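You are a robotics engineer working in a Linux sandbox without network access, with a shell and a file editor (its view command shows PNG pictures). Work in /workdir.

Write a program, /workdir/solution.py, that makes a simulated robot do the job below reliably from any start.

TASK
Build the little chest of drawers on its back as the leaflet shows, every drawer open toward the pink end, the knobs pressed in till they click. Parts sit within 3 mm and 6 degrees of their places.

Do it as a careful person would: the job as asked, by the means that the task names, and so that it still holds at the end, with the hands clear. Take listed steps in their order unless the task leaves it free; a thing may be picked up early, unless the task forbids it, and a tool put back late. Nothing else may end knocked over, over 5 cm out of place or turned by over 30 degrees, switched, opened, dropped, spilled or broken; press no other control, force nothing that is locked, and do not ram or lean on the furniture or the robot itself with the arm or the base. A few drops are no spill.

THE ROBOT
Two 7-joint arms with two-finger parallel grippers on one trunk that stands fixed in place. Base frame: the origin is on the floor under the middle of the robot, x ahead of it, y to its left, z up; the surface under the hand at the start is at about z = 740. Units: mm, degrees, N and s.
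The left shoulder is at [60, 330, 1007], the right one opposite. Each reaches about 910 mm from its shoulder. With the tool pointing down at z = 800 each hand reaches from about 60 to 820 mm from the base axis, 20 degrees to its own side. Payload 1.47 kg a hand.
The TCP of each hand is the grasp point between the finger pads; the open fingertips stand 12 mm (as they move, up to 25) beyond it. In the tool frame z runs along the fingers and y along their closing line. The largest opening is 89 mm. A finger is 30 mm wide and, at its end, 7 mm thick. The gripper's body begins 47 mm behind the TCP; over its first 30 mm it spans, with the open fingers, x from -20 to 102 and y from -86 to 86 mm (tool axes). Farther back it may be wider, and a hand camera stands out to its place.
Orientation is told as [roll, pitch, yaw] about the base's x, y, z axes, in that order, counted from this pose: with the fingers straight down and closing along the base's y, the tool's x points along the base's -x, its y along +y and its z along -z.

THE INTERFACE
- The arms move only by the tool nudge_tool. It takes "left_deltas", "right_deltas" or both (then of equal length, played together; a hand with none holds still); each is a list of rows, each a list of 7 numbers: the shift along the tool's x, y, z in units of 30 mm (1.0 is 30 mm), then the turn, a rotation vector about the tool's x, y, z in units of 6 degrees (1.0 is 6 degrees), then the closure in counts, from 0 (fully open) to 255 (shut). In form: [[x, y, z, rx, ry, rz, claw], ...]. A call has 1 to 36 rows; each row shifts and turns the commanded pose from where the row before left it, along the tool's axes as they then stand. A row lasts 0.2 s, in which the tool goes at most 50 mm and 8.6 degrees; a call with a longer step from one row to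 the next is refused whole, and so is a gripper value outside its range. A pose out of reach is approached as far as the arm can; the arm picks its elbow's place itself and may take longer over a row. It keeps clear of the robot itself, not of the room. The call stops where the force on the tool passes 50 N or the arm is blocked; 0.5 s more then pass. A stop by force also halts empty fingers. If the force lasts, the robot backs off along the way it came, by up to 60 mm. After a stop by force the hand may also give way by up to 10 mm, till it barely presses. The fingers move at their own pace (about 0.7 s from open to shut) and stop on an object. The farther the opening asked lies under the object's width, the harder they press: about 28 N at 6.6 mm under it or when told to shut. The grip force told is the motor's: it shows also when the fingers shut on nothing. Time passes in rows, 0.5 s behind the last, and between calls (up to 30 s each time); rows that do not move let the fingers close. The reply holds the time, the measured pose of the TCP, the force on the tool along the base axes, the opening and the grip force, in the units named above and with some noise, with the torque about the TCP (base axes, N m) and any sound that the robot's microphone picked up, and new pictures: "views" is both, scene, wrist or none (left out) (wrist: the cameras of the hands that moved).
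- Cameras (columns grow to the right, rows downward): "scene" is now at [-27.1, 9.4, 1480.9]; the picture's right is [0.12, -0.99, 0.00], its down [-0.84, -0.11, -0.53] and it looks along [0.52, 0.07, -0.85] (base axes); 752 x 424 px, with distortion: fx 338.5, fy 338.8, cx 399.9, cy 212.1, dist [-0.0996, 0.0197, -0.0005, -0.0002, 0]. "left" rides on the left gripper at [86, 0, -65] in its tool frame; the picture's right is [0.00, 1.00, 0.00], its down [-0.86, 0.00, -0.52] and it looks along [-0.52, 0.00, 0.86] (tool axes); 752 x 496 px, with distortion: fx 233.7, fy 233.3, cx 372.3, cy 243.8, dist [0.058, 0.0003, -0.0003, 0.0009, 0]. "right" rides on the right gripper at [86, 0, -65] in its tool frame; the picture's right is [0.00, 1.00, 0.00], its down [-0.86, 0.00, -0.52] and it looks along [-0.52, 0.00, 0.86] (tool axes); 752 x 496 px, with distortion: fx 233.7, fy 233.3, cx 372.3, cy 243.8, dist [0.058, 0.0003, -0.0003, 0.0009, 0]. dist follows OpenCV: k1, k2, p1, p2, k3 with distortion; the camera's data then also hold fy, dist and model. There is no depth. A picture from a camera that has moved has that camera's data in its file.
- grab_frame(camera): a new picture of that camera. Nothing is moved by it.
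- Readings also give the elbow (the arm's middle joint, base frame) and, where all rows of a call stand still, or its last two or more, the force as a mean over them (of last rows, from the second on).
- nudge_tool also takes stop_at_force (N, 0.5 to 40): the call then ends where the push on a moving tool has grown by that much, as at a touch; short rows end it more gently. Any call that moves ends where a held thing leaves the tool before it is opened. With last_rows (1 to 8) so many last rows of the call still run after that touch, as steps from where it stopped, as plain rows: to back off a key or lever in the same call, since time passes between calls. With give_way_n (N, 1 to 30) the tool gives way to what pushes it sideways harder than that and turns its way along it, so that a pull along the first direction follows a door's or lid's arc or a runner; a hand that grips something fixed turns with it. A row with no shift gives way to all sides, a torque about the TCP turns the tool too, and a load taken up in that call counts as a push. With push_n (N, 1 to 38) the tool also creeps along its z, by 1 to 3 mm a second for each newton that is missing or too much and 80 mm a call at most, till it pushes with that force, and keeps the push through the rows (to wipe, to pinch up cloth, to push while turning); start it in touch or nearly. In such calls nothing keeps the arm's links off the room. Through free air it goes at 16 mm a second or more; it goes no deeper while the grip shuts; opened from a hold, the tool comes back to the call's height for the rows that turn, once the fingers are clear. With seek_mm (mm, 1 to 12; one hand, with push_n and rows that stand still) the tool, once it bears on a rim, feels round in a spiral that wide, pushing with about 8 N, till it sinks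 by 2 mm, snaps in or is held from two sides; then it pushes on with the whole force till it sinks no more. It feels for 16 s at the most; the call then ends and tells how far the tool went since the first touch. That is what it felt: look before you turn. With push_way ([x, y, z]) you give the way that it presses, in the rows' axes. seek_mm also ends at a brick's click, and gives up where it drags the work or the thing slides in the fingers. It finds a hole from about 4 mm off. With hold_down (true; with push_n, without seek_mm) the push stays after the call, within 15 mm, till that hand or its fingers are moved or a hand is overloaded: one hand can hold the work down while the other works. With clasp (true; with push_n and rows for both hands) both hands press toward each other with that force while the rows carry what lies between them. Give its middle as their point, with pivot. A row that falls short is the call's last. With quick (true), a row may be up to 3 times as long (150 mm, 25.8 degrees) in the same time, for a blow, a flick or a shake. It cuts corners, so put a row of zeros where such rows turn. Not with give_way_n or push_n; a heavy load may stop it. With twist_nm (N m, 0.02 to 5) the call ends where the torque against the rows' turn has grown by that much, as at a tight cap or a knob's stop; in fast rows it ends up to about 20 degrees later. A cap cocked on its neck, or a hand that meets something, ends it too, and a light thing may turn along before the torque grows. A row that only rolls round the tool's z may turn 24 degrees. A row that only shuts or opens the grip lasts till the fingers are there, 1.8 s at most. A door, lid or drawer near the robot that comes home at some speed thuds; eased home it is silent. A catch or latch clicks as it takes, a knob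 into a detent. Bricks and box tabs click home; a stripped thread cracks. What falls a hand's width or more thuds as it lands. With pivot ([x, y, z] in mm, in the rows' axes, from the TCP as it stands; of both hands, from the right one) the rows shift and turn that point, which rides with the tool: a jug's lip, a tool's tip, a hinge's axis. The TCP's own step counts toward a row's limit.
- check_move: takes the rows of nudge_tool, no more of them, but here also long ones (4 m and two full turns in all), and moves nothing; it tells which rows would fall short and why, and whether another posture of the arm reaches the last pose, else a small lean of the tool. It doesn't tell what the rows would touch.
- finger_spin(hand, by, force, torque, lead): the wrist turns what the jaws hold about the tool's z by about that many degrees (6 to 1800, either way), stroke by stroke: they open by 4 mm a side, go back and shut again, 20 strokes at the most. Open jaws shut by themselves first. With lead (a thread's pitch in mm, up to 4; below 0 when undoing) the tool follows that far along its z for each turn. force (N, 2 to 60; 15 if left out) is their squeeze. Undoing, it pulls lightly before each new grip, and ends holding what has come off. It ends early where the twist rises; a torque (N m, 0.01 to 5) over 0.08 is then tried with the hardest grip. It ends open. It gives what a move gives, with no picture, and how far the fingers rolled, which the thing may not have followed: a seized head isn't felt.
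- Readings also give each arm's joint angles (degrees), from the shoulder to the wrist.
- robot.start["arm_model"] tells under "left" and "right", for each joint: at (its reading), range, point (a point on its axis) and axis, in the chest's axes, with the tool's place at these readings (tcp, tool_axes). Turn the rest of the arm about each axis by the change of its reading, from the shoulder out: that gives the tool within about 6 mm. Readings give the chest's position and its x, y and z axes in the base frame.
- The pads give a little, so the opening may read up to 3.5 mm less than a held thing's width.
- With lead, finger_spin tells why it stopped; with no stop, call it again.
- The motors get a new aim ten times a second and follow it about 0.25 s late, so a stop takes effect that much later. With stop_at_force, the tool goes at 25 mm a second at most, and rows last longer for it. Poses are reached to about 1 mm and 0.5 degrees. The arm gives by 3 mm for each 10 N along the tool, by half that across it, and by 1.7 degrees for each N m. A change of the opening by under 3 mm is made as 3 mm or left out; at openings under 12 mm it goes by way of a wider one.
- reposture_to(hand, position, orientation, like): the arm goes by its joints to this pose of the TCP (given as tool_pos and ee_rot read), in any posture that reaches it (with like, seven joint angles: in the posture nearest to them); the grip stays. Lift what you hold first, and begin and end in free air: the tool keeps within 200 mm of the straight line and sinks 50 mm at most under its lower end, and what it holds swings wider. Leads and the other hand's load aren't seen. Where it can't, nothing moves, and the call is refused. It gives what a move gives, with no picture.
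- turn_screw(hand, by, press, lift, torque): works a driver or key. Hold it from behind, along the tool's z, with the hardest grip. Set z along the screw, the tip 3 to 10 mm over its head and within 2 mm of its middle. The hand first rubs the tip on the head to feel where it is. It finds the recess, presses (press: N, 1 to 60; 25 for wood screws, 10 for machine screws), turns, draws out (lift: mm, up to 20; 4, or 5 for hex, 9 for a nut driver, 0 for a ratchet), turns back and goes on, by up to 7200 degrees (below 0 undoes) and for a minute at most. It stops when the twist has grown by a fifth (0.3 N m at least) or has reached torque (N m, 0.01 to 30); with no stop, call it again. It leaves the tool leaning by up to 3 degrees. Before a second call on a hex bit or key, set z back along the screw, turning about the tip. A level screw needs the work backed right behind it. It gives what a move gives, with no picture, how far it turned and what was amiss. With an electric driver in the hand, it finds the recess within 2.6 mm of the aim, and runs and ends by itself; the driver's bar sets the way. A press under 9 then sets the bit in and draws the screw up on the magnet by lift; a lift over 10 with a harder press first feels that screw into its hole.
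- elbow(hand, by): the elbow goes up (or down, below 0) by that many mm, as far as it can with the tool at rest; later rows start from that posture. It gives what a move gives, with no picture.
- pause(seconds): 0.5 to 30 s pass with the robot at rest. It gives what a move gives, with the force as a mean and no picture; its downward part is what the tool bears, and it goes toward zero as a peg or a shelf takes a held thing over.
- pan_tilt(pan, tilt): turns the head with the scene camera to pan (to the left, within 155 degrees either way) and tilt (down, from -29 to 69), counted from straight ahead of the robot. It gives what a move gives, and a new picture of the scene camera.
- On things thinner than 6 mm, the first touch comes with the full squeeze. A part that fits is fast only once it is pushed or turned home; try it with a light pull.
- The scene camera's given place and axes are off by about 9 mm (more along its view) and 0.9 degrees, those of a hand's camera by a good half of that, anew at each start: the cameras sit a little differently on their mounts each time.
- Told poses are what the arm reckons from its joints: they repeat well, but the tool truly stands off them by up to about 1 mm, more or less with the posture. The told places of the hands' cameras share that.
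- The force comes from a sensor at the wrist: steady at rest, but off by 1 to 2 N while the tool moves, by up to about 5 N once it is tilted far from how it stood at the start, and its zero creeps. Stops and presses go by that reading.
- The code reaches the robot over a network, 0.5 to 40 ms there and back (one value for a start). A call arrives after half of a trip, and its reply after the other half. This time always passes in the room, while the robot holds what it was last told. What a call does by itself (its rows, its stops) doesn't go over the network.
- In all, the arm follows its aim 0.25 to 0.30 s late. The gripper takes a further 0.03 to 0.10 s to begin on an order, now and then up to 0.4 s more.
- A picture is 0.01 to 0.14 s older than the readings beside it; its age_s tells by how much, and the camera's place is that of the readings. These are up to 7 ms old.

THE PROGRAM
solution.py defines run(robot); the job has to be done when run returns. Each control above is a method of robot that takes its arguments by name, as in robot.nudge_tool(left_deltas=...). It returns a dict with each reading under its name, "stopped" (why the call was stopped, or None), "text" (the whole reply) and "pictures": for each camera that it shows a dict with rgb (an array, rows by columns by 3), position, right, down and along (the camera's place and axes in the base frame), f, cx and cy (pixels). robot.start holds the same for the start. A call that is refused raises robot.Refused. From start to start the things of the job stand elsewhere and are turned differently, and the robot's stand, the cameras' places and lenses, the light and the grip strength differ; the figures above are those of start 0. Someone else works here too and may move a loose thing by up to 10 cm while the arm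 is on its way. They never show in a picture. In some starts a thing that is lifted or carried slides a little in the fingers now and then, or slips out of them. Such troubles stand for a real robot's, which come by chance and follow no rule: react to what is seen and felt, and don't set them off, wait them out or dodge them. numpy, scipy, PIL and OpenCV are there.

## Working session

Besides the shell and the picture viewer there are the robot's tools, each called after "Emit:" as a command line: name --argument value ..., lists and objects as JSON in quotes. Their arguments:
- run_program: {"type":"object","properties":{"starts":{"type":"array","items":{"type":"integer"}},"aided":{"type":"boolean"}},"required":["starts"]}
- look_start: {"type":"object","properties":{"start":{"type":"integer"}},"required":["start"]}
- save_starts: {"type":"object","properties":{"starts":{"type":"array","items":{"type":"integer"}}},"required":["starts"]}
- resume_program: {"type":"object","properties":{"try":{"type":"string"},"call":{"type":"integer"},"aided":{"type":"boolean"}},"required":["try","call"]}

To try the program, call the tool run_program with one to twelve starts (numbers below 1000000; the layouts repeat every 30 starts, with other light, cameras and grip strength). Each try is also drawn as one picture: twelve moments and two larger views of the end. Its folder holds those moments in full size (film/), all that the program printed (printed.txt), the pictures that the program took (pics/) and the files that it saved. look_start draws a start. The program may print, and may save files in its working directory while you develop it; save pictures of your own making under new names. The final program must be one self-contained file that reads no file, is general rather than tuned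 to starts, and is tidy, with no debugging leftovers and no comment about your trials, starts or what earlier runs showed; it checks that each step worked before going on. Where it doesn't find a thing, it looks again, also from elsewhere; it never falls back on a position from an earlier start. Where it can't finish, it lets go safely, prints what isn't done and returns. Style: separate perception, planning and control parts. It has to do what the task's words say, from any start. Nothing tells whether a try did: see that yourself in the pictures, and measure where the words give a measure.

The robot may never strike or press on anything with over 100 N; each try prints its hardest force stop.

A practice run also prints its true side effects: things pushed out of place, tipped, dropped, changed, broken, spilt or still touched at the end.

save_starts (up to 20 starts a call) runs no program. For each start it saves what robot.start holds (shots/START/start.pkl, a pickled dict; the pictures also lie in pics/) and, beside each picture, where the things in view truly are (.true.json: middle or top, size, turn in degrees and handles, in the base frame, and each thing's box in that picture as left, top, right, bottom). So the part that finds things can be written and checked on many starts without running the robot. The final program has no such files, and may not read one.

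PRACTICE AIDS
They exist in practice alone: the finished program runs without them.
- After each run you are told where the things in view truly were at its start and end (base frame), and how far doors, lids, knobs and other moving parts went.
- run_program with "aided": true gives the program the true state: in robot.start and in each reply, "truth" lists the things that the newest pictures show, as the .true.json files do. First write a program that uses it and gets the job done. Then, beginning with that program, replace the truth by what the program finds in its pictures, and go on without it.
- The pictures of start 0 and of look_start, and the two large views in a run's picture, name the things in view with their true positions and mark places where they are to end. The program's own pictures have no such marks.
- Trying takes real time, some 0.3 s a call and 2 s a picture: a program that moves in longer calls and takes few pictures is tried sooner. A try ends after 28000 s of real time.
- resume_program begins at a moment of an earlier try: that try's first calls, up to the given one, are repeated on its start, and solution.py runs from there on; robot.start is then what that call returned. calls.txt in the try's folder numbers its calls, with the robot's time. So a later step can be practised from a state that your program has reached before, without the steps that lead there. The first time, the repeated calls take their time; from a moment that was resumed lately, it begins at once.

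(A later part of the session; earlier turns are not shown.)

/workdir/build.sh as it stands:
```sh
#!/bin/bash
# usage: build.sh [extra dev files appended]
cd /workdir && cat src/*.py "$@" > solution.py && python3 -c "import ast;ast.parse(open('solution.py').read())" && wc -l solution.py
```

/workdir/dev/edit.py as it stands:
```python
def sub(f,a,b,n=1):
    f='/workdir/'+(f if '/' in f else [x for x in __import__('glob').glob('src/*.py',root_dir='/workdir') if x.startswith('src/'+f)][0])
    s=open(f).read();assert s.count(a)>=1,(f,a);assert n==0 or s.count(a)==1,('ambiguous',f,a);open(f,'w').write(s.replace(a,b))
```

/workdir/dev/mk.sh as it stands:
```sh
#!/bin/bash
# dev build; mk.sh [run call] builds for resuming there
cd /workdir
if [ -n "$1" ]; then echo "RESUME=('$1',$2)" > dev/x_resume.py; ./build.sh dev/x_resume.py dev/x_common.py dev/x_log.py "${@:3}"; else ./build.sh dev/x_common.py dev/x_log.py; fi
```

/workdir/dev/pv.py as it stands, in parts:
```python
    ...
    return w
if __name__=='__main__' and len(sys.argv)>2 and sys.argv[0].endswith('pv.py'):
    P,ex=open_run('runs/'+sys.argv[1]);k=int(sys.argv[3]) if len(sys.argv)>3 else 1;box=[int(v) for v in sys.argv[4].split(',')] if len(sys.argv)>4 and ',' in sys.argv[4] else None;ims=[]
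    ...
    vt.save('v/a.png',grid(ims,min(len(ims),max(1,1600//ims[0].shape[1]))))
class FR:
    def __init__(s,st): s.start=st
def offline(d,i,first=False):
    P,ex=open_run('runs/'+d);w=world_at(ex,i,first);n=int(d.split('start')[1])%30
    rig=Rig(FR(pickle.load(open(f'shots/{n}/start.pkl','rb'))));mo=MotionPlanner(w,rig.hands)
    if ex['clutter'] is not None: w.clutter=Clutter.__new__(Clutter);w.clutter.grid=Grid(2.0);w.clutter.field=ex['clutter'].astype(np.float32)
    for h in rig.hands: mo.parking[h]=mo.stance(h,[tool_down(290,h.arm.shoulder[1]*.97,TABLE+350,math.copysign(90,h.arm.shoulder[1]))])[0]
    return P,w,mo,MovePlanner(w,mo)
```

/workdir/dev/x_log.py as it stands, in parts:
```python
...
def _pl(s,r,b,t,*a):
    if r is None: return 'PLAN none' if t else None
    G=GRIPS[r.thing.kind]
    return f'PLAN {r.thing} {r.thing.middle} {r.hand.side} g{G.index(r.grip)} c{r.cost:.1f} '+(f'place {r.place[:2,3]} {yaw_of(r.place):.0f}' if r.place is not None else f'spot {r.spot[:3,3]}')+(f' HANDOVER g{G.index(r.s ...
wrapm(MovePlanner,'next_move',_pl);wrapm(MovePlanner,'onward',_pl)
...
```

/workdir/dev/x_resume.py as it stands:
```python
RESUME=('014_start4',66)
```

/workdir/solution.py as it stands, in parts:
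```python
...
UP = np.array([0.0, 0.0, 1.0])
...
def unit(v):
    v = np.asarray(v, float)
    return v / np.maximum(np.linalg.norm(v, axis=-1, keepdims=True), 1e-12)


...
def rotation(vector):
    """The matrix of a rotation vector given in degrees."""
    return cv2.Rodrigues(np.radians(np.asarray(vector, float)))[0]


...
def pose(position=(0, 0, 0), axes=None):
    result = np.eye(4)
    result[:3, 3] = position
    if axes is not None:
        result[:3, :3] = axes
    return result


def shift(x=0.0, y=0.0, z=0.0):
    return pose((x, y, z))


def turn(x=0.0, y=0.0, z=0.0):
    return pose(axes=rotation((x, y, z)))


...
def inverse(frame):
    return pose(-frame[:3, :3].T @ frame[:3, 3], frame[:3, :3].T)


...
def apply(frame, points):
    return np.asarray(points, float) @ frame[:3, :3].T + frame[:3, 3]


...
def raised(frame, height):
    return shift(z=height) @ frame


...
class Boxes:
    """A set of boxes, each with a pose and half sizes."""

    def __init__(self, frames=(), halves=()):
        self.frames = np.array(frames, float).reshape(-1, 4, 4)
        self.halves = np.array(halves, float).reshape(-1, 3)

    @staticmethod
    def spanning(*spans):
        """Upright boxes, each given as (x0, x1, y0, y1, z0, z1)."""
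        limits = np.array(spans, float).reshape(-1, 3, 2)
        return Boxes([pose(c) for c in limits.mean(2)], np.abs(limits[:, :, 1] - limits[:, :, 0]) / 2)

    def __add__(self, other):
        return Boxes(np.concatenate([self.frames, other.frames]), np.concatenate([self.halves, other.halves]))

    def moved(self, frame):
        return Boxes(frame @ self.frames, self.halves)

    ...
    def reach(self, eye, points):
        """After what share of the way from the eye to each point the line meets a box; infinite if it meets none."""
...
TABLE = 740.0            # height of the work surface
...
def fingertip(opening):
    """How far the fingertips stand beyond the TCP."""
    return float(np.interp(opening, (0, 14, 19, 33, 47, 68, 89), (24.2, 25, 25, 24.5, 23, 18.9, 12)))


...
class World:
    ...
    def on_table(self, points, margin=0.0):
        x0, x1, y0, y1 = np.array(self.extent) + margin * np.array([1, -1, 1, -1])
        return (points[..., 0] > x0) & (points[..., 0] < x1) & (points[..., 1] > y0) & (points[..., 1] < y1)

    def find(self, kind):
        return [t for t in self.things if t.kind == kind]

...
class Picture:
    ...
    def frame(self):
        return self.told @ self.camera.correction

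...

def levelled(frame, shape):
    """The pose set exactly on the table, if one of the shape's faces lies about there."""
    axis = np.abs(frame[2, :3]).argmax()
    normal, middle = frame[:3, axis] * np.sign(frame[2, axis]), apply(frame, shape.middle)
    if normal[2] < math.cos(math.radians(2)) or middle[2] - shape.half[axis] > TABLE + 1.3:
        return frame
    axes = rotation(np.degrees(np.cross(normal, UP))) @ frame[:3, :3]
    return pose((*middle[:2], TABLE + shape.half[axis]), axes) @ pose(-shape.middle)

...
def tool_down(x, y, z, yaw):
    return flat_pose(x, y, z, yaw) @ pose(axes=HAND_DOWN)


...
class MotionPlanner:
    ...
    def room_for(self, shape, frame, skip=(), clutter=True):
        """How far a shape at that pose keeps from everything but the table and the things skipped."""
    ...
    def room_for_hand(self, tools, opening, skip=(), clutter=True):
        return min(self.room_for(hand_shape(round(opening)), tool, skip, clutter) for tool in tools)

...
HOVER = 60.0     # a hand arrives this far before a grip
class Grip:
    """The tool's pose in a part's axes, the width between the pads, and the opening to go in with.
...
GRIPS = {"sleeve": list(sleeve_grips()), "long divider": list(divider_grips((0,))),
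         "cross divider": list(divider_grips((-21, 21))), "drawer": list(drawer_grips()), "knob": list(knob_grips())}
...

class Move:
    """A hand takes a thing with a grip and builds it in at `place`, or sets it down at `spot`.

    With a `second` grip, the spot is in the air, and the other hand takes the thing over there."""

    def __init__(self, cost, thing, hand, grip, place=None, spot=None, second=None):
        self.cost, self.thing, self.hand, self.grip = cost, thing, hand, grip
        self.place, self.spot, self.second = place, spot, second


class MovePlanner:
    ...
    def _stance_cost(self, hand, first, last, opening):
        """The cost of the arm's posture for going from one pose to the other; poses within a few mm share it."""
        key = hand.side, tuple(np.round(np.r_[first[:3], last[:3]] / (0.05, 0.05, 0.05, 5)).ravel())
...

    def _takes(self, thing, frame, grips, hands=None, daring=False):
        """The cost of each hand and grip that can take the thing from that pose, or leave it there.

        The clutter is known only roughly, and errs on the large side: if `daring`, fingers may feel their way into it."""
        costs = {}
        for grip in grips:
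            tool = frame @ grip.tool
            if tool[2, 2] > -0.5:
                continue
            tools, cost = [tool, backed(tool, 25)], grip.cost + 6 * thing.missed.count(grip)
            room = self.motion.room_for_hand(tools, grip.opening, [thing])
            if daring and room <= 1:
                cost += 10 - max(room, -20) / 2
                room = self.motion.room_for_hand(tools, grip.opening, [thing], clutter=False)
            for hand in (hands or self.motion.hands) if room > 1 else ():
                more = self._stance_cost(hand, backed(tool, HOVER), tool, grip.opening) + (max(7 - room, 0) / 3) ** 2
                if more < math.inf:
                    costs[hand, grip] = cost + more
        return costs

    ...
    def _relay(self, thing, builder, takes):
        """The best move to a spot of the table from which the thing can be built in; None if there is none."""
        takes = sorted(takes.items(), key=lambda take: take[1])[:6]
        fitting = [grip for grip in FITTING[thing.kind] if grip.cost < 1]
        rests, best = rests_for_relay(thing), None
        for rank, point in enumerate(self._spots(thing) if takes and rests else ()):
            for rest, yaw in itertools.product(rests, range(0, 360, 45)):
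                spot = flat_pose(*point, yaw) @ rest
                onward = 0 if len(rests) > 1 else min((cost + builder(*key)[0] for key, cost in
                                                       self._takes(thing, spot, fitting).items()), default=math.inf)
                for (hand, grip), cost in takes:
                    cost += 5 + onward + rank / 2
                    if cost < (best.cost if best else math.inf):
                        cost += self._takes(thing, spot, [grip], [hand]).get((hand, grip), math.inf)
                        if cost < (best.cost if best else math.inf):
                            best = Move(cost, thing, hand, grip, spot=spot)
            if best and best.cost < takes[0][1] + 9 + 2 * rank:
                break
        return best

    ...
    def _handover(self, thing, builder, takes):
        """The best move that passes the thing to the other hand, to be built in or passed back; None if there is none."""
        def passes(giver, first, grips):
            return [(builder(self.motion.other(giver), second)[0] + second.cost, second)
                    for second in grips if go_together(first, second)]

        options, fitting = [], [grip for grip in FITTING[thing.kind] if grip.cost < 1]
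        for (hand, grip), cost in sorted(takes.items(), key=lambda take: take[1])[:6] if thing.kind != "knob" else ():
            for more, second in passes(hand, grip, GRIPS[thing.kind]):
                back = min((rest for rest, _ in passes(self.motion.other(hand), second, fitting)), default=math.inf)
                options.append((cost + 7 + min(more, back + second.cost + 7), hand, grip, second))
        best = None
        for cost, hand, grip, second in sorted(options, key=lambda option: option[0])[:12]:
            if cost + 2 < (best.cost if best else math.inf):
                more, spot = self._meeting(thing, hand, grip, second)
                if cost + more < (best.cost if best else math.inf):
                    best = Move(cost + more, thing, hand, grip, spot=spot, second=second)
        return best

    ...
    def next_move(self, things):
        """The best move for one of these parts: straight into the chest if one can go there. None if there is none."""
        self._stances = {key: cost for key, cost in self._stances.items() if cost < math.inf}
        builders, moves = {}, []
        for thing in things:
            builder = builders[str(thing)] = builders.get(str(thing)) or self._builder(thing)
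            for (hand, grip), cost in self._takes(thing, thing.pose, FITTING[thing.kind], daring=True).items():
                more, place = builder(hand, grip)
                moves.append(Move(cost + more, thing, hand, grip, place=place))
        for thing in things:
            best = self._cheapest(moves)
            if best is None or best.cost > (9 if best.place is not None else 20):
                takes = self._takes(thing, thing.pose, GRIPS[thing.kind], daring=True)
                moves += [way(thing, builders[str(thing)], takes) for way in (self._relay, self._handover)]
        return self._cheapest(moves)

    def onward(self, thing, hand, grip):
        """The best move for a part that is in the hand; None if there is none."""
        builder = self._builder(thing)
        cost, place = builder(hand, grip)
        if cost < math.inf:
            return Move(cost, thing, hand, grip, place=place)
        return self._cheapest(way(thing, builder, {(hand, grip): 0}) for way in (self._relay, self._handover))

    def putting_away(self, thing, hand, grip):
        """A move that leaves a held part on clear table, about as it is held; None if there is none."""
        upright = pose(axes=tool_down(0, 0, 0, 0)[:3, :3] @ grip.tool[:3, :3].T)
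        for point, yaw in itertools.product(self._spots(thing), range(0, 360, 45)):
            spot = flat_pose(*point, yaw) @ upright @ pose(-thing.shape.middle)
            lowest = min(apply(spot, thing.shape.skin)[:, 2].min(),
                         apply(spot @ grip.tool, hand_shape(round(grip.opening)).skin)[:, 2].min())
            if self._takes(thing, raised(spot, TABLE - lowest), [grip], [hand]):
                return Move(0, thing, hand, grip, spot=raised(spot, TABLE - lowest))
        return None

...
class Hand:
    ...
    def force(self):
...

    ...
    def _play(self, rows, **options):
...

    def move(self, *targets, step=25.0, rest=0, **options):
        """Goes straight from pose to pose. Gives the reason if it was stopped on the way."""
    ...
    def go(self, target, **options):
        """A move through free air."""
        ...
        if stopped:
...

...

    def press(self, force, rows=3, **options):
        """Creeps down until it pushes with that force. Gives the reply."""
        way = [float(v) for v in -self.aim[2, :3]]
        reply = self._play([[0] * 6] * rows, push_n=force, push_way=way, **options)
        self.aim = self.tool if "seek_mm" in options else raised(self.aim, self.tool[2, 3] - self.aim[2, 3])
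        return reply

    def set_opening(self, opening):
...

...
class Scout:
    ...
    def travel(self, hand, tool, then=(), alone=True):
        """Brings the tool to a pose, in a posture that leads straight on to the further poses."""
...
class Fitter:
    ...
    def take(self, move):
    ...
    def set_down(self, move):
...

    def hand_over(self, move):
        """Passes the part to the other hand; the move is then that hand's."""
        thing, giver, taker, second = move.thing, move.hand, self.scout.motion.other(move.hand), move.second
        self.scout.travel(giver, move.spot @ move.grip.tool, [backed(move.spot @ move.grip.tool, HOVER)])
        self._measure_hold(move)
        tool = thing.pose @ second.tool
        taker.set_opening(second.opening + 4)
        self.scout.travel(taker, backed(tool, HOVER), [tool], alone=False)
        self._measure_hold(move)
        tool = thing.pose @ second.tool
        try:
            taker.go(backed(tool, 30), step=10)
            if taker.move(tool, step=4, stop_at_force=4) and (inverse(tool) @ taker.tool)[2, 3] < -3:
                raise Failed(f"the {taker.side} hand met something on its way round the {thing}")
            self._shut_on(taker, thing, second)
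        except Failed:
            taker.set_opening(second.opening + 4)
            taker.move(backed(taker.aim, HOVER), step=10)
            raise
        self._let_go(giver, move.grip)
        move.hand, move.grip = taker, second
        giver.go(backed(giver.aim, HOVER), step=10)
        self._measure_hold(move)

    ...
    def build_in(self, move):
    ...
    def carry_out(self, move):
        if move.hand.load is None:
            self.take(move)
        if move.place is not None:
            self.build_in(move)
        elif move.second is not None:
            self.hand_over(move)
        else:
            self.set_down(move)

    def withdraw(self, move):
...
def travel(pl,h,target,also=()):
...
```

View /workdir/runs/017_start4/film.png

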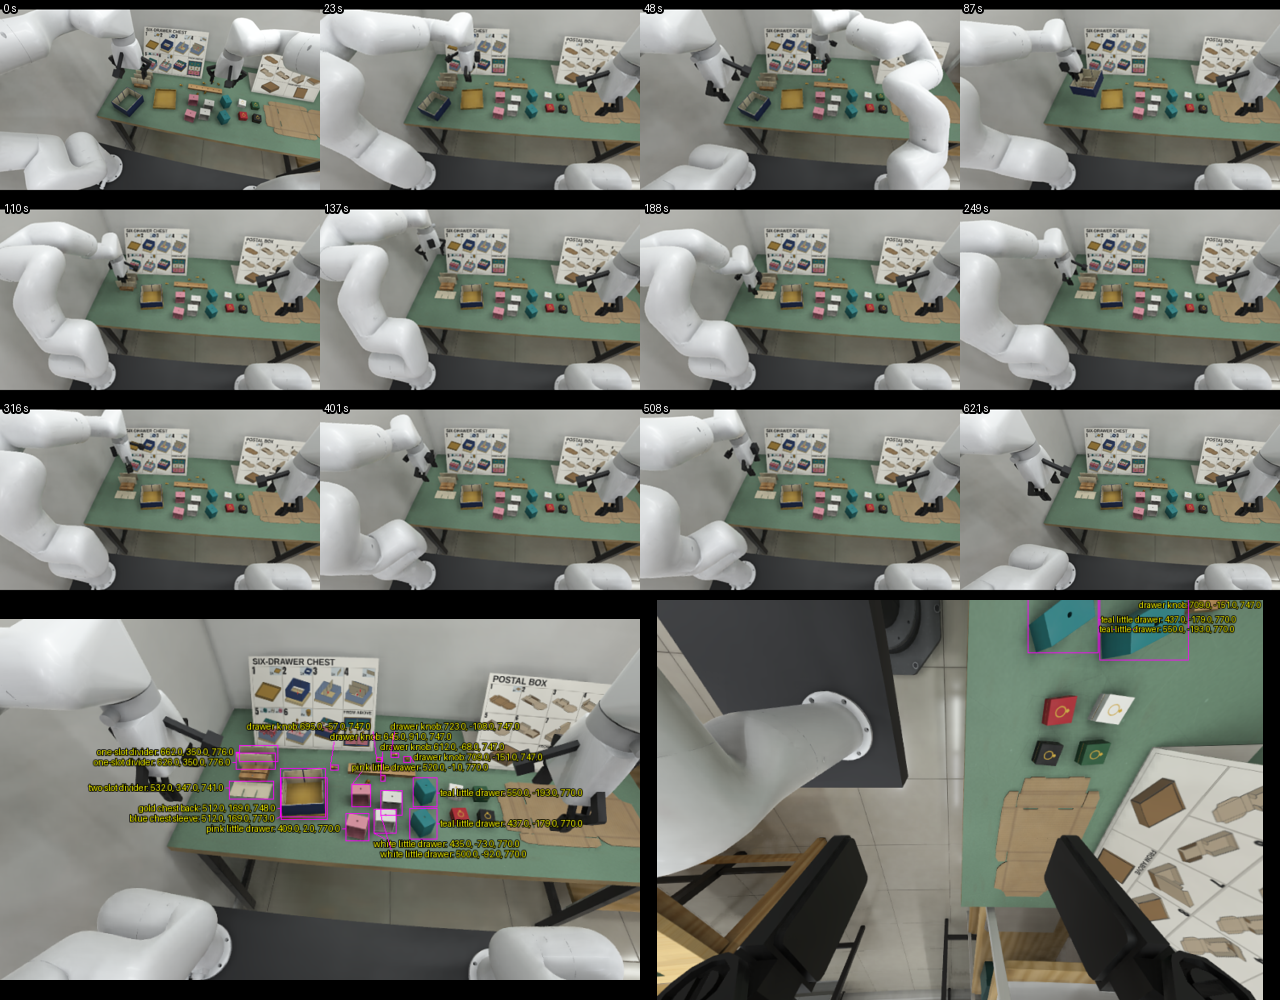

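```bash
cd /workdir && python3 dev/pv.py 017_start4 5,6,7,8 1 noov && cat dev/base.py | head -40; grep -n -i "rack" -r shots/4/*.true.json | head -3
```

```text
import glob,sys,pickle,json,time,os
os.chdir('/workdir')
for _f in sorted(glob.glob('src/*.py')): exec(compile(open(_f).read(),_f,'exec'))
sys.path.insert(0,'dev'); import vt
np.set_printoptions(suppress=True,precision=2,linewidth=170)
def overlay(p,items,k=2,box=None,gamma=1):
    im=cv2.resize(p.rgb,None,fx=k,fy=k,interpolation=cv2.INTER_CUBIC)
    if gamma!=1: im=(255*(im/255.)**gamma).astype(np.uint8)
    for it in items:
        if isinstance(it,np.ndarray): uv=p.project(it);col=(255,255,0)
        else: o=Outline(p,*it);uv=p.project(apply(it[1],o.points));col=(255,0,0)
        for u in uv: cv2.circle(im,(int(round((u[0]+.5)*k-.5)),int(round((u[1]+.5)*k-.5))),1 if k>2 else 0,col,-1)
    if box: im=im[box[1]*k:box[3]*k,box[0]*k:box[2]*k]
    return im
def box_edges(B,sp=2):
    out=[]
    for F,h in zip(B.frames,B.halves):
        for a,b in np.array(wire_box(h[0],h[1],-h[2],h[2])):
            out.append(apply(F,np.linspace(a,b,int(np.linalg.norm(a-b)/sp)+2)))
    return np.concatenate(out)
def grid(ims,n):
    h=max(i.shape[0] for i in ims);w=max(i.shape[1] for i in ims)
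    ims=[np.pad(i,((0,h-i.shape[0]),(0,w-i.shape[1]),(0,0))) for i in ims]
    ims=ims+[ims[0]*0]*(-len(ims)%n)
    return np.vstack([np.hstack(ims[i:i+n]) for i in range(0,len(ims),n)])
exec(open('dev/x_common.py').read())
def load_run(d):
    """pictures of a run in the order taken, with fresh cameras"""
    log,extra=pickle.load(open(d+'/log.pkl','rb'));cams={k:Camera() for k in ('scene','left','right')};out=[]
    files=[(f[:-5],np.array(json.load(open(f))['position'])) for f in sorted(glob.glob(d+'/pics/*.json')) if 'true' not in f]
    k=0
    for e in log:
        c=[i for i,(f,p) in enumerate(files) if np.abs(p-e['position']).max()<.06 and (i>=k or 'pics/000' in f)]
        if not c: out.append(None);continue
        f=files[c[0]][0];k=max(k,c[0]+1);name=f.split('_')[-1]
        p=Picture(vt.load(f),cams[name],e['tool'],Boxes(*e['screens']));p.name=name;p.file=f;p.logged=e['correction'];p.index=len(out);out.append(p)
    return out,cams,extra
PCOL=dict(table=(0,90,0),pink=(255,100,200),white=(255,255,255),teal=(0,220,220),blue=(40,40,255),board=(200,180,120),brass=(255,60,0),gold=(255,220,0))
def paintview(p):
    h,w=p.rgb.shape[:2];px=np.stack(np.meshgrid(np.arange(w),np.arange(h)),-1).astype(np.float32);o=np.zeros((h,w,3))grep: shots/4/*.true.json: No such file or directory
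```

View /workdir/v/a.png

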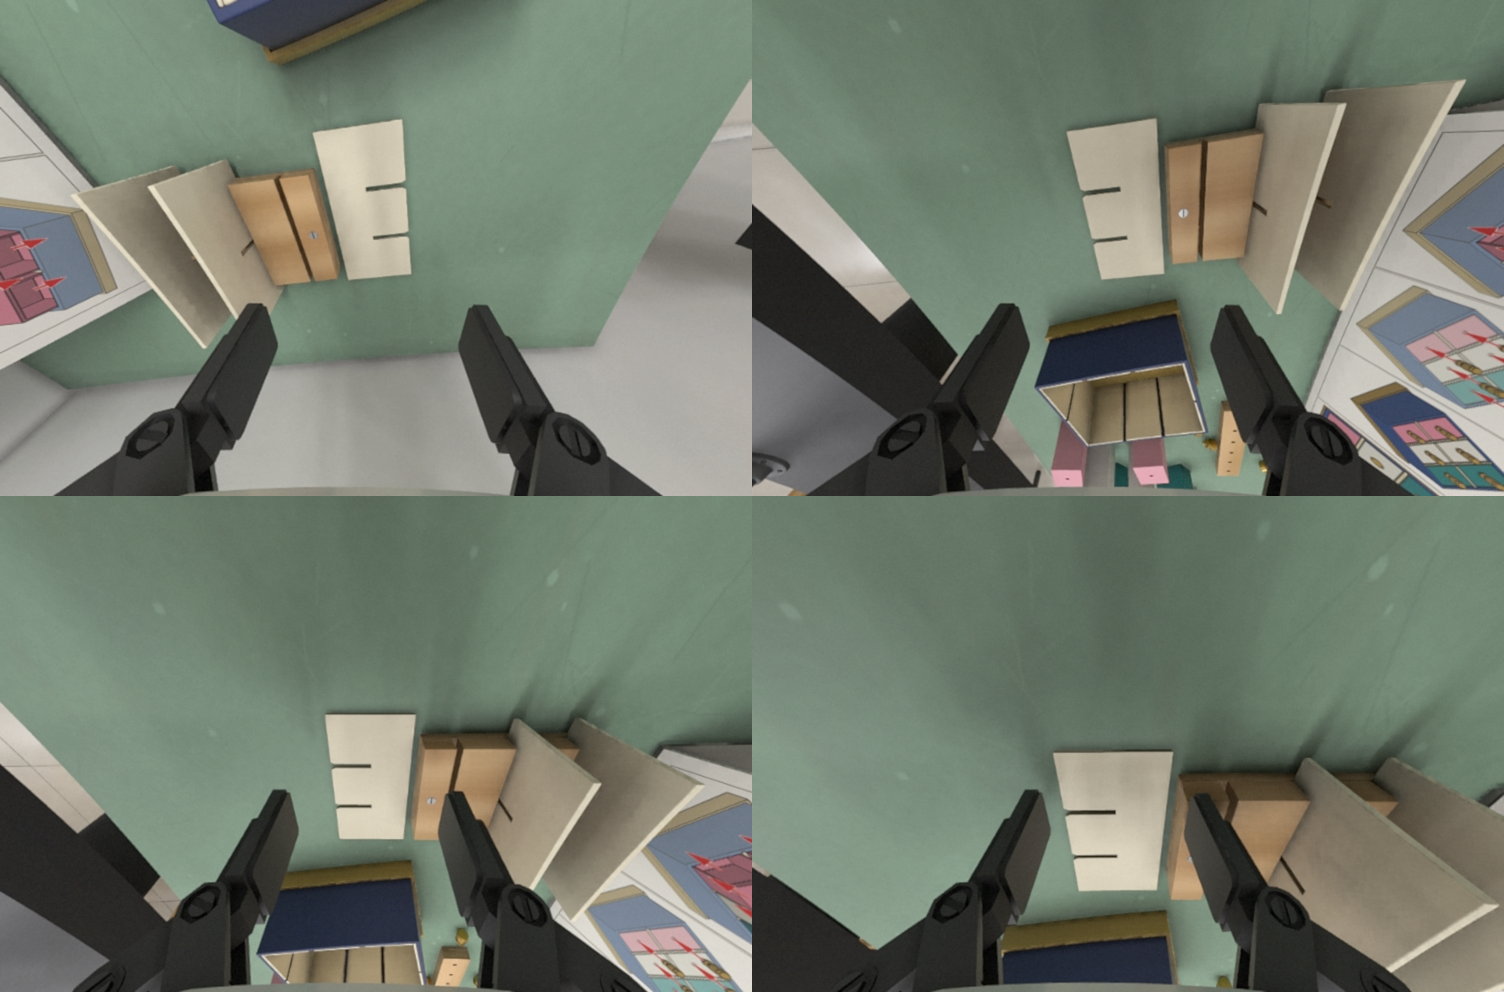

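```bash
cd /workdir && cat dev/edit.py && cat > /tmp/e1.py <<'EOF'
exec(open('/workdir/dev/edit.py').read())
sub('60','''class Move:
    """A hand takes a thing with a grip and builds it in at `place`, or sets it down at `spot`.

    With a `second` grip, the spot is in the air, and the other hand takes the thing over there."""

    def __init__(self, cost, thing, hand, grip, place=None, spot=None, second=None):
        self.cost, self.thing, self.hand, self.grip = cost, thing, hand, grip
        self.place, self.spot, self.second = place, spot, second
''','''def touches(thing):
    """Ways to set the fingertips on top of a part, as grips."""
    opening, middle = (0 if thing.kind == "knob" else 16), thing.pose[:3, 3] if thing.kind == "knob" else thing.middle
    for yaw in range(0, 360, 45):
        tool = tool_down(*middle, yaw) @ shift(z=-fingertip(opening))
        tips = apply(tool, [(x, y, fingertip(opening)) for x in range(-15, 16, 5) for y in (-opening / 2 - 3, opening / 2 + 3)])
        hull = thing.shape.hull.moved(thing.pose)
        drop = min(200 * hull.reach(tip + 100 * UP, (tip - 100 * UP)[None])[0] for tip in tips)
        if drop < math.inf:
            yield Grip(inverse(thing.pose) @ raised(tool, 100 - drop), opening, opening)


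class Move:
    """What a hand does with a thing and a grip; `action` is one of these:

    "build in" at the `place` of the chest, "set down" at the `spot`, "drag" along the table to the `spot`,
    or "hand over" at the `spot` in the air, where the other hand takes it with the `second` grip."""

    def __init__(self, action, cost, thing, hand, grip, place=None, spot=None, second=None):
        self.action, self.cost, self.thing, self.hand, self.grip = action, cost, thing, hand, grip
        self.place, self.spot, self.second = place, spot, second
''')
sub('60','Move(cost, thing, hand, grip, spot=spot)','Move("set down", cost, thing, hand, grip, spot=spot)')
sub('60','Move(cost + more, thing, hand, grip, spot=spot, second=second)','Move("hand over", cost + more, thing, hand, grip, spot=spot, second=second)')
sub('60','Move(cost + more, thing, hand, grip, place=place)','Move("build in", cost + more, thing, hand, grip, place=place)')
sub('60','Move(cost, thing, hand, grip, place=place)','Move("build in", cost, thing, hand, grip, place=place)')
sub('60','Move(0, thing, hand, grip, spot=raised','Move("set down", 0, thing, hand, grip, spot=raised')
sub('60','cost += 10 - max(room, -20) / 2','cost += 10 - max(room, -20) / 2 + 6 * len(thing.missed)')
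sub('60','''    @staticmethod
    def _cheapest''','''    def _drag(self, thing):
        """The best move that slides the thing along the table to where it can be gripped; None if there is none."""
        motion, resting, options = self.motion, levelled(thing.pose, thing.shape, anyhow=True), []
        least = min(motion.room_for(thing.shape, raised(thing.pose, 1), [thing]), 3) - 1
        for yaw in range(0, 360, 30):
            for length in range(10, 161, 10):
                way = turn(z=yaw) @ shift(x=length) @ turn(z=-yaw)
                if motion.room_for(thing.shape, raised(way @ thing.pose, 1), [thing]) < least or not \\
                        self.world.on_table(apply(way, thing.skin), 25).all():
                    break
                room = motion.room_for(thing.shape, raised(way @ resting, 1), [thing])
                options += [(length / 40 + max(28 - room, 0) / 3, way)] if room > 5 else []
        best = None
        for cost, way in sorted(options, key=lambda option: option[0])[:25]:
            if cost < (best.cost - 8 if best else math.inf):
                cost += 6 + min(self._takes(thing, way @ resting, GRIPS[thing.kind]).values(), default=math.inf)
            for grip, hand in itertools.product(touches(thing), motion.hands) if cost < (best.cost - 2 if best else math.inf) else ():
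                tools = [thing.pose @ grip.tool, way @ thing.pose @ grip.tool]
                room = motion.room_for_hand([raised(tool, 1) for tool in tools], grip.opening, [thing])
                more = self._stance_cost(hand, raised(tools[0], HOVER), tools[1], grip.opening) + max(8 - room, 0) / 2
                if room > 1 and cost + more < (best.cost if best else math.inf):
                    best = Move("drag", cost + more, thing, hand, grip, spot=way @ thing.pose)
        return best

    @staticmethod
    def _cheapest''')
sub('60','''                moves += [way(thing, builders[str(thing)], takes) for way in (self._relay, self._handover)]
''','''                ways = [way(thing, builders[str(thing)], takes) for way in (self._relay, self._handover)]
                if not any(ways) or min(takes.values()) > (16 if thing.kind == "knob" else 10):
                    ways.append(self._drag(thing))
                moves += ways
''')
sub('42','''def levelled(frame, shape):
    """The pose set exactly on the table, if one of the shape's faces lies about there."""
    axis = np.abs(frame[2, :3]).argmax()
    normal, middle = frame[:3, axis] * np.sign(frame[2, axis]), apply(frame, shape.middle)
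    if normal[2] < math.cos(math.radians(2)) or middle[2] - shape.half[axis] > TABLE + 1.3:
        return frame
    axes = rotation(np.degrees(np.cross(normal, UP))) @ frame[:3, :3]
''','''def levelled(frame, shape, anyhow=False):
    """The pose set exactly on the table, if one of the shape's faces lies about there; or else as it would settle."""
    axis = (np.abs(frame[2, :3]) / shape.half).argmax()
    normal, middle = frame[:3, axis] * np.sign(frame[2, axis]), apply(frame, shape.middle)
    if not anyhow and (normal[2] < math.cos(math.radians(2)) or middle[2] - shape.half[axis] > TABLE + 1.3):
        return frame
    axes = rotation(unit(np.cross(normal, UP)) * math.degrees(math.acos(min(normal[2], 1)))) @ frame[:3, :3]
''')
sub('85','''    def hand_over(self, move):''','''    def drag(self, move):
        """Sets the fingertips on the part and draws it along. It is then looked for anew."""
        thing, hand = move.thing, move.hand
        tool, way = thing.pose @ move.grip.tool, move.spot @ inverse(thing.pose)
        self.scout.travel(hand, raised(tool, HOVER), [way @ tool])
        hand.set_opening(move.grip.opening)
        hand.go(raised(tool, 15), step=10)
        hand.move(raised(tool, -4), step=1.5, stop_at_force=2)
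        hand.press(6, along=way[:3, 3])
        hand.go(raised(hand.aim, HOVER), step=15)
        thing.pose, thing.lost, thing.missed = move.spot, True, []
        thing.troubles += 1

    def hand_over(self, move):''')
sub('85','''        if move.hand.load is None:
            self.take(move)
        if move.place is not None:
            self.build_in(move)
        elif move.second is not None:
            self.hand_over(move)
        else:
            self.set_down(move)
''','''        if move.hand.load is None and move.action != "drag":
            self.take(move)
        {"build in": self.build_in, "set down": self.set_down, "hand over": self.hand_over, "drag": self.drag}[move.action](move)
''')
sub('70','''    def press(self, force, rows=3, **options):
        """Creeps down until it pushes with that force. Gives the reply."""
        way = [float(v) for v in -self.aim[2, :3]]
        reply = self._play([[0] * 6] * rows, push_n=force, push_way=way, **options)
        self.aim = self.tool if "seek_mm" in options else raised(self.aim, self.tool[2, 3] - self.aim[2, 3])
        return reply
''','''    def press(self, force, rows=3, along=np.zeros(3), **options):
        """Creeps down until it pushes with that force, and keeps the push while it slides along."""
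        count = math.ceil(np.linalg.norm(along) / 5)
        slide = [[*(along @ self.aim[:3, :3] / count / 30), 0, 0, 0] for _ in range(count)]
        self._play([[0] * 6] * rows + slide, push_n=force, push_way=[float(v) for v in -self.aim[2, :3]], **options)
        self.aim = self.tool if options or slide else raised(self.aim, self.tool[2, 3] - self.aim[2, 3])
''')
EOF
python3 /tmp/e1.py && python3 - <<'EOF'
import re
s=open('/workdir/dev/x_log.py').read()
s=s.replace("""    return f'PLAN {r.thing} {r.thing.middle} {r.hand.side} g{G.index(r.grip)}""","""    return f'PLAN {r.action} {r.thing} {r.thing.middle} {r.hand.side} g{G.index(r.grip) if r.grip in G else "-"}""")
open('/workdir/dev/x_log.py','w').write(s)
EOF
cat > /tmp/t1.py <<'EOF'
exec(open('/workdir/dev/pv.py').read().split("if __name__")[0]+"class FR:"+open('/workdir/dev/pv.py').read().split("class FR:")[1])
P,w,mo,pl=offline('017_start4',6)
t=w.find('long divider')[0];t0=time.time();m=pl.next_move([t]);print(time.time()-t0,m.action,m.cost,m.hand.side,m.spot[:3,3]-t.pose[:3,3],(t.pose@m.grip.tool))
EOF
python3 /tmp/t1.py; dev/mk.sh 017_start4 87; grep -c . solution.py
```

```text
def sub(f,a,b,n=1):
    f='/workdir/'+(f if '/' in f else [x for x in __import__('glob').glob('src/*.py',root_dir='/workdir') if x.startswith('src/'+f)][0])
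    s=open(f).read();assert s.count(a)>=1,(f,a);assert n==0 or s.count(a)==1,('ambiguous',f,a);open(f,'w').write(s.replace(a,b))
2.7569587230682373 drag 1.000061540895607 left [-34.64  20.     0.  ] [[  0.    -1.    -0.   531.51]
 [ -1.     0.     0.   346.88]
 [  0.    -0.    -1.   768.  ]
 [  0.     0.     0.     1.  ]]
2742 solution.py
2306
```

```bash
cd /workdir && cat > /tmp/e2.py <<'EOF'
exec(open('/workdir/dev/edit.py').read())
sub('60','''        best = None
        for cost, way in sorted(options, key=lambda option: option[0])[:25]:
            if cost < (best.cost - 8 if best else math.inf):
                cost += 6 + min(self._takes(thing, way @ resting, GRIPS[thing.kind]).values(), default=math.inf)
            for grip, hand in itertools.product(touches(thing), motion.hands) if cost < (best.cost - 2 if best else math.inf) else ():
                tools = [thing.pose @ grip.tool, way @ thing.pose @ grip.tool]
                room = motion.room_for_hand([raised(tool, 1) for tool in tools], grip.opening, [thing])
                more = self._stance_cost(hand, raised(tools[0], HOVER), tools[1], grip.opening) + max(8 - room, 0) / 2
                if room > 1 and cost + more < (best.cost if best else math.inf):
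                    best = Move("drag", cost + more, thing, hand, grip, spot=way @ thing.pose)
        return best
''','''        moves = []
        for cost, way in sorted(options, key=lambda option: option[0])[:30]:
            cost += 6 + min(self._takes(thing, way @ resting, GRIPS[thing.kind]).values(), default=math.inf)
            for grip in touches(thing) if cost < math.inf else ():
                tools = [thing.pose @ grip.tool, way @ thing.pose @ grip.tool]
                room = motion.room_for_hand([raised(tool, 1) for tool in tools], grip.opening, [thing])
                for hand in motion.hands if room > 1 else ():
                    more = self._stance_cost(hand, raised(tools[0], HOVER), tools[1], grip.opening) + max(8 - room, 0) / 2
                    moves.append(Move("drag", cost + more, thing, hand, grip, spot=way @ thing.pose))
            if any(move.cost < 12 for move in moves):
                break
        return self._cheapest(moves)
''')
EOF
python3 /tmp/e2.py; python3 /tmp/t1.py;sed -n '60,70p;84,90p' runs/017_start4/calls.txt | cut -c1-120; dev/mk.sh 017_start4 87
```

```text
1.933377981185913 drag 8.751075553836975 left [-25.98  15.     0.  ] [[  0.    -1.    -0.   531.51]
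 [ -1.     0.     0.   346.88]
 [  0.    -0.    -1.   768.  ]
 [  0.     0.     0.     1.  ]]
60 111.7 s nudge_tool
61 112.9 s nudge_tool
62 114.4 s nudge_tool
63 115.7 s nudge_tool
64 116.5 s nudge_tool
65 117.2 s nudge_tool
66 118.0 s nudge_tool
67 122.8 s reposture_to
68 125.2 s reposture_to
69 126.5 s nudge_tool
70 127.3 s nudge_tool
84 160.2 s nudge_tool
85 162.9 s reposture_to
86 165.4 s reposture_to
87 166.2 s nudge_tool
88 178.6 s reposture_to
89 179.5 s nudge_tool
90 180.3 s nudge_tool
2743 solution.py
```

Emit:
resume_program --try "017_start4" --call 87 --aided true

```text
start 4: the program ran to its end; ended at 640 s after 210 calls; force stops 0; side effects: none; picture: runs/018_start4/film.png
truly, at the start (base frame, mm): gold chest back middle [512.0, 169.0, 748.0], turned 99.0 degrees; blue chest sleeve middle [428.0, 375.0, 770.0], turned -110.0 degrees; two-slot divider middle [589.0, 350.0, 776.0], turned -90.0 degrees; one-slot divider middle [626.0, 350.0, 776.0], turned -90.0 degrees; one-slot divider middle [662.0, 350.0, 776.0], turned -90.0 degrees; pink little drawer middle [409.0, 2.0, 770.0], turned -100.0 degrees; pink little drawer middle [520.0, -1.0, 770.0], turned -86.0 degrees; white little drawer middle [435.0, -73.0, 770.0], turned -90.0 degrees; white little drawer middle [500.0, -92.0, 770.0], turned -92.0 degrees; teal little drawer middle [437.0, -179.0, 770.0], turned 31.0 degrees; teal little drawer middle [550.0, -193.0, 770.0], turned 26.0 degrees; drawer knob middle [612.0, -68.0, 747.0], turned 156.0 degrees; drawer knob middle [645.0, 91.0, 747.0], turned -95.0 degrees; drawer knob middle [709.0, -151.0, 747.0], turned 41.0 degrees; drawer knob middle [723.0, -108.0, 747.0], turned 106.0 degrees; drawer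 knob middle [695.0, -57.0, 747.0], turned -107.0 degrees
truly, at the end (base frame, mm): gold chest back middle [512.0, 169.0, 748.0], turned 99.0 degrees; blue chest sleeve middle [512.0, 169.0, 773.0], turned -81.0 degrees; two-slot divider middle [640.0, 110.0, 750.0], turned 95.0 degrees; one-slot divider middle [626.0, 350.0, 776.0], turned -90.0 degrees; one-slot divider middle [662.0, 350.0, 776.0], turned -90.0 degrees; pink little drawer middle [409.0, 2.0, 770.0], turned -100.0 degrees; pink little drawer middle [520.0, -1.0, 770.0], turned -86.0 degrees; white little drawer middle [435.0, -73.0, 770.0], turned -90.0 degrees; white little drawer middle [500.0, -92.0, 770.0], turned -92.0 degrees; teal little drawer middle [437.0, -179.0, 770.0], turned 31.0 degrees; teal little drawer middle [550.0, -193.0, 770.0], turned 26.0 degrees; drawer knob middle [612.0, -68.0, 747.0], turned 156.0 degrees; drawer knob middle [709.0, -151.0, 747.0], turned 41.0 degrees; drawer knob middle [723.0, -108.0, 747.0], turned 106.0 degrees; leaflet middle [825.0, 178.0, 873.0], turned -88.0 degrees; red ring box middle [480.0, -295.0, 753.0], turned -84.0 degrees
The hands may not be clear: the left arm was stopped on its way: stopped (left hand): the held thing left the tool; the commanded pose is now the measured one
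Not built in: pink drawer, pink drawer, teal drawer, teal drawer, white drawer, white drawer, long divider, cross divider, cross divider, knob, knob, knob, knob, knob, knob
```

```bash
cd /workdir && cut -c1-200 runs/018_start4/dev.txt | head -70
```

```text
  92  177s cpu   3 p1   follow sleeve True m0.83 d0.1/0.0 terr [-0.1   0.22 -0.01] 0.2 
  92  177s cpu   3 p1   height sleeve -0.7123017796293425
  92  177s cpu   3 p1   STATE 92
  92  177s cpu   5 p1   PLAN drag long divider [531.51 346.88 741.5 ] left g- c8.8 spot [535.53 361.64 741.5 ]
  93  181s cpu   5 p1     at left [532. 347. 828.] q[ -2.  12.  -0. 127.  -0.  41. -92.]
  96  187s cpu   5 p1     guard 2 stop err[0.29 0.12 4.4  0.1  0.2  0.1 ] F[-0.4  0.   0.2]
  97  189s cpu   5 p1     press 6 {'along': array([-25.98,  15.  ,  -0.  ])} d[-23.6  13.9  -0.2] F[ 1.3 -0.8  3.9]
  98  190s cpu   5 p1   STATE 98
 107  205s cpu  14 p4   anyhow long divider True [513.89 359.48 741.5 ] up[-0. -1.  0.] terr [-1.11  0.48  0.5 ] 0.1 P[2, 3, 4] near[506. 362. 741.] [0.95, 0.95, 0.96, 0.44, 0.45, 0.46, 0.95, 0.95]
 113  225s cpu  24 p6   anyhow long divider True [514.2  359.55 741.5 ] up[-0. -1. -0.] terr [-0.8   0.55  0.5 ] 0.1 P[5, 6, 2, 3] near[514. 359. 741.] [0.95, 0.95, 0.44, 0.85, 0.62, 0.95, 0.95]
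 113  225s cpu  24 p6   follow cross divider True m0.74 d0.5/0.6 terr [-0.14  0.01 -0.01] -0.1 
 113  225s cpu  24 p6   follow cross divider True m0.78 d0.1/0.1 terr [-0.2   0.07 -0.04] -0.1 
 113  225s cpu  24 p6   STATE 113
 113  225s cpu  25 p6   PLAN hand over long divider [514.2  359.55 741.5 ] left g28 c12.2 spot [502.    21.21 868.79] HANDOVER g0
 114  237s cpu  25 p6     at left [514. 320. 820.] q[  7.  10.  -5. 131.   2.  39.  89.]
 116  239s cpu  25 p7   follow long divider True m0.90 d0.1/0.0 terr [-0.85  0.45  0.5 ] 0.1 
 118  241s cpu  25 p8   follow long divider True m0.80 d0.2/0.0 terr [-0.98  0.54  0.5 ] 0.0 
 120  243s cpu  25 p8     guard 4 free err[ 0.15  0.26 -0.36  0.    0.1  -0.05] F[-0.3  0.   0.1]
 121  245s cpu  25 p8     shut 0.0
 121  245s cpu  25 p8   FAILED the fingers shut to 0.0 mm on the long divider
 125  251s cpu  25 p8   STATE 125
 133  264s cpu  34 p11  anyhow long divider True [516.5  360.52 741.5 ] up[-0. -1. -0.] terr [-0.5   0.52  0.5 ] -0.1 P[9, 10, 11] near[514. 360. 741.] [0.92, 0.93, 0.41, 0.94, 0.32, 0.92, 0.92, 0.92]
 140  287s cpu  44 p13  anyhow long divider True [516.66 360.48 741.5 ] up[ 0.  1. -0.] terr [-0.34  0.48  0.5 ] -0.0 P[12, 13, 9, 10] near[516. 361. 742.] [0.93, 0.94, 0.94, 0.94, 0.77, 0.93, 0.93, 0
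 140  287s cpu  44 p13  follow cross divider True m0.62 d0.4/0.3 terr [-0.42  0.14 -0.01] -0.0 
 140  287s cpu  45 p13  follow cross divider True m0.72 d0.6/0.6 terr [-0.47  0.08 -0.11] -0.2 
 140  287s cpu  45 p13  STATE 140
 140  287s cpu  46 p13  PLAN drag long divider [516.66 360.48 741.5 ] left g- c8.5 spot [529.32 369.41 741.5 ]
 142  304s cpu  46 p13    at left [517. 360. 828.] q[ -5.  10.   1. 130.  -0.  40. -93.]
 145  309s cpu  46 p13    guard 2 stop err[ 0.34 -0.18  4.3   0.1  -0.1   0.2 ] F[-0.6  0.2  0.5]
 146  311s cpu  46 p13    press 6 {'along': array([-17.32,  10.  ,   0.  ])} d[-15.2   9.5  -0.3] F[ 0.7 -0.8  5. ]
 147  313s cpu  46 p13  STATE 147
 156  328s cpu  55 p16  anyhow long divider True [505.2  369.09 741.5 ] up[0. 1. 0.] terr [-0.8   0.09  0.5 ] -0.6 P[14, 15, 16] near[499. 370. 741.] [0.92, 0.93, 0.93, 0.59, 0.33, 0.49, 0.92, 0.92]
 163  351s cpu  66 p18  anyhow long divider True [505.2  369.18 741.5 ] up[ 0.  1. -0.] terr [-0.8   0.18  0.5 ] -0.4 P[17, 18, 14, 15] near[505. 369. 742.] [0.94, 0.94, 0.74, 0.63, 0.46, 0.94, 0.94]
 163  351s cpu  66 p18  follow cross divider True m0.76 d0.2/0.2 terr [-0.31  0.09 -0.01] 0.0 
 163  351s cpu  66 p18  follow cross divider True m0.78 d0.2/0.3 terr [-0.4   0.1  -0.12] -0.1 
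 163  351s cpu  66 p18  STATE 163
 163  351s cpu  66 p18  PLAN hand over long divider [505.2  369.18 741.5 ] left g18 c9.0 spot [502.    21.21 868.79] HANDOVER g0
 165  366s cpu  66 p18    at left [504. 329. 820.] q[ -2.   9.   3. 133.  -1.  38. -92.]
 167  368s cpu  66 p19  follow long divider True m0.80 d0.4/0.0 terr [-0.39  0.14  0.5 ] -0.4 
 169  371s cpu  66 p20  follow long divider True m0.92 d0.2/0.1 terr [-0.27  0.39  0.5 ] -0.5 
 171  373s cpu  66 p20    guard 4 free err[ 0.51 -0.13  0.14  0.1  -0.    0.09] F[-0.6  0.1  0. ]
 172  374s cpu  66 p20    shut 32.8
 172  374s cpu  66 p20  FAILED the fingers shut to 32.8 mm on the long divider
 176  380s cpu  66 p20  STATE 176
 185  396s cpu  75 p23  anyhow long divider True [496.94 370.76 741.5 ] up[-0.  1. -0.] terr [-0.06 -0.24  0.5 ] 0.3 P[21, 22, 23] near[506. 369. 741.] [0.92, 0.25, 0.3, 0.54, 0.4, 0.68, 0.91, 0.92]
 192  418s cpu  86 p25  anyhow long divider True [497.06 370.79 741.5 ] up[ 0.  1. -0.] terr [ 0.06 -0.21  0.5 ] 0.4 P[24, 25, 21, 22] near[497. 371. 742.] [0.93, 0.9, 0.92, 0.45, 0.64, 0.92, 0.92]
 192  418s cpu  86 p25  follow cross divider True m0.77 d0.0/0.0 terr [-0.3   0.08 -0.01] 0.0 
 192  418s cpu  86 p25  follow cross divider True m0.83 d0.3/0.3 terr [-0.25  0.01 -0.12] -0.1 
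 192  418s cpu  86 p25  STATE 192
 192  418s cpu  86 p25  PLAN hand over long divider [497.06 370.79 741.5 ] left g20 c9.0 spot [502.    21.21 868.79] HANDOVER g0
 194  434s cpu  86 p25    at left [500. 411. 820.] q[ -11.    9.    0.  133.    0.   38. -104.]
 196  436s cpu  86 p26  follow long divider True m0.91 d0.3/0.1 terr [0.23 0.07 0.5 ] 0.3 
 198  438s cpu  86 p27  follow long divider True m0.64 d0.2/0.1 terr [0.37 0.04 0.5 ] 0.3 
 200  440s cpu  86 p27    guard 4 free err[ 0.42  0.15 -0.36 -0.2   0.01  0.03] F[-0.3  0.2 -0.1]
 201  441s cpu  86 p27    shut 0.0
 201  441s cpu  86 p27  FAILED the fingers shut to 0.0 mm on the long divider
 205  447s cpu  86 p27  STATE 205
 215  464s cpu  95 p30  anyhow long divider True [494.82 369.79 741.5 ] up[0. 1. 0.] terr [-0.18 -0.21  0.5 ] 0.4 P[28, 29, 30] near[497. 371. 741.] [0.94, 0.94, 0.94, 0.7, 0.26, 0.94, 0.94, 0.94]
 222  486s cpu 105 p32  anyhow long divider True [494.96 369.94 741.5 ] up[ 0.  1. -0.] terr [-0.04 -0.06  0.5 ] 0.3 P[31, 32, 28, 29] near[495. 370. 741.] [0.93, 0.93, 0.93, 0.92, 0.62, 0.93, 0.93]
 222  486s cpu 106 p32  follow cross divider True m0.71 d0.5/0.6 terr [-0.41  0.23 -0.12] -0.1 
 222  486s cpu 106 p32  STATE 222
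 222  486s cpu 106 p32  PLAN hand over long divider [494.96 369.94 741.5 ] left g34 c9.0 spot [502.    21.21 868.79] HANDOVER g0
 223  498s cpu 106 p32    at left [498. 410. 820.] q[ -9.   9.  -1. 133.   0.  38.  76.]
 225  500s cpu 106 p33  follow long divider True m0.81 d0.3/0.0 terr [-0.31  0.02  0.5 ] 0.3 
 227  502s cpu 106 p34  follow long divider True m0.94 d0.1/0.0 terr [-0.27 -0.07  0.5 ] 0.2 
 229  504s cpu 106 p34    guard 4 free err[ 0.36  0.16 -0.06  0.    0.    0.15] F[-0.6  0.3 -0.1]
 230  505s cpu 106 p34    shut 0.0
 230  505s cpu 106 p34  FAILED the fingers shut to 0.0 mm on the long divider
 234  511s cpu 106 p34  STATE 234
 243  525s cpu 115 p37  anyhow long divider True [502.45 369.26 741.5 ] up[-0.  1. -0.] terr [-0.55  0.26  0.5 ] -0.1 P[35, 36, 37] near[495. 370. 741.] [0.95, 0.97, 0.4, 0.28, 0.54, 0.48, 0.95, 0.95]
```

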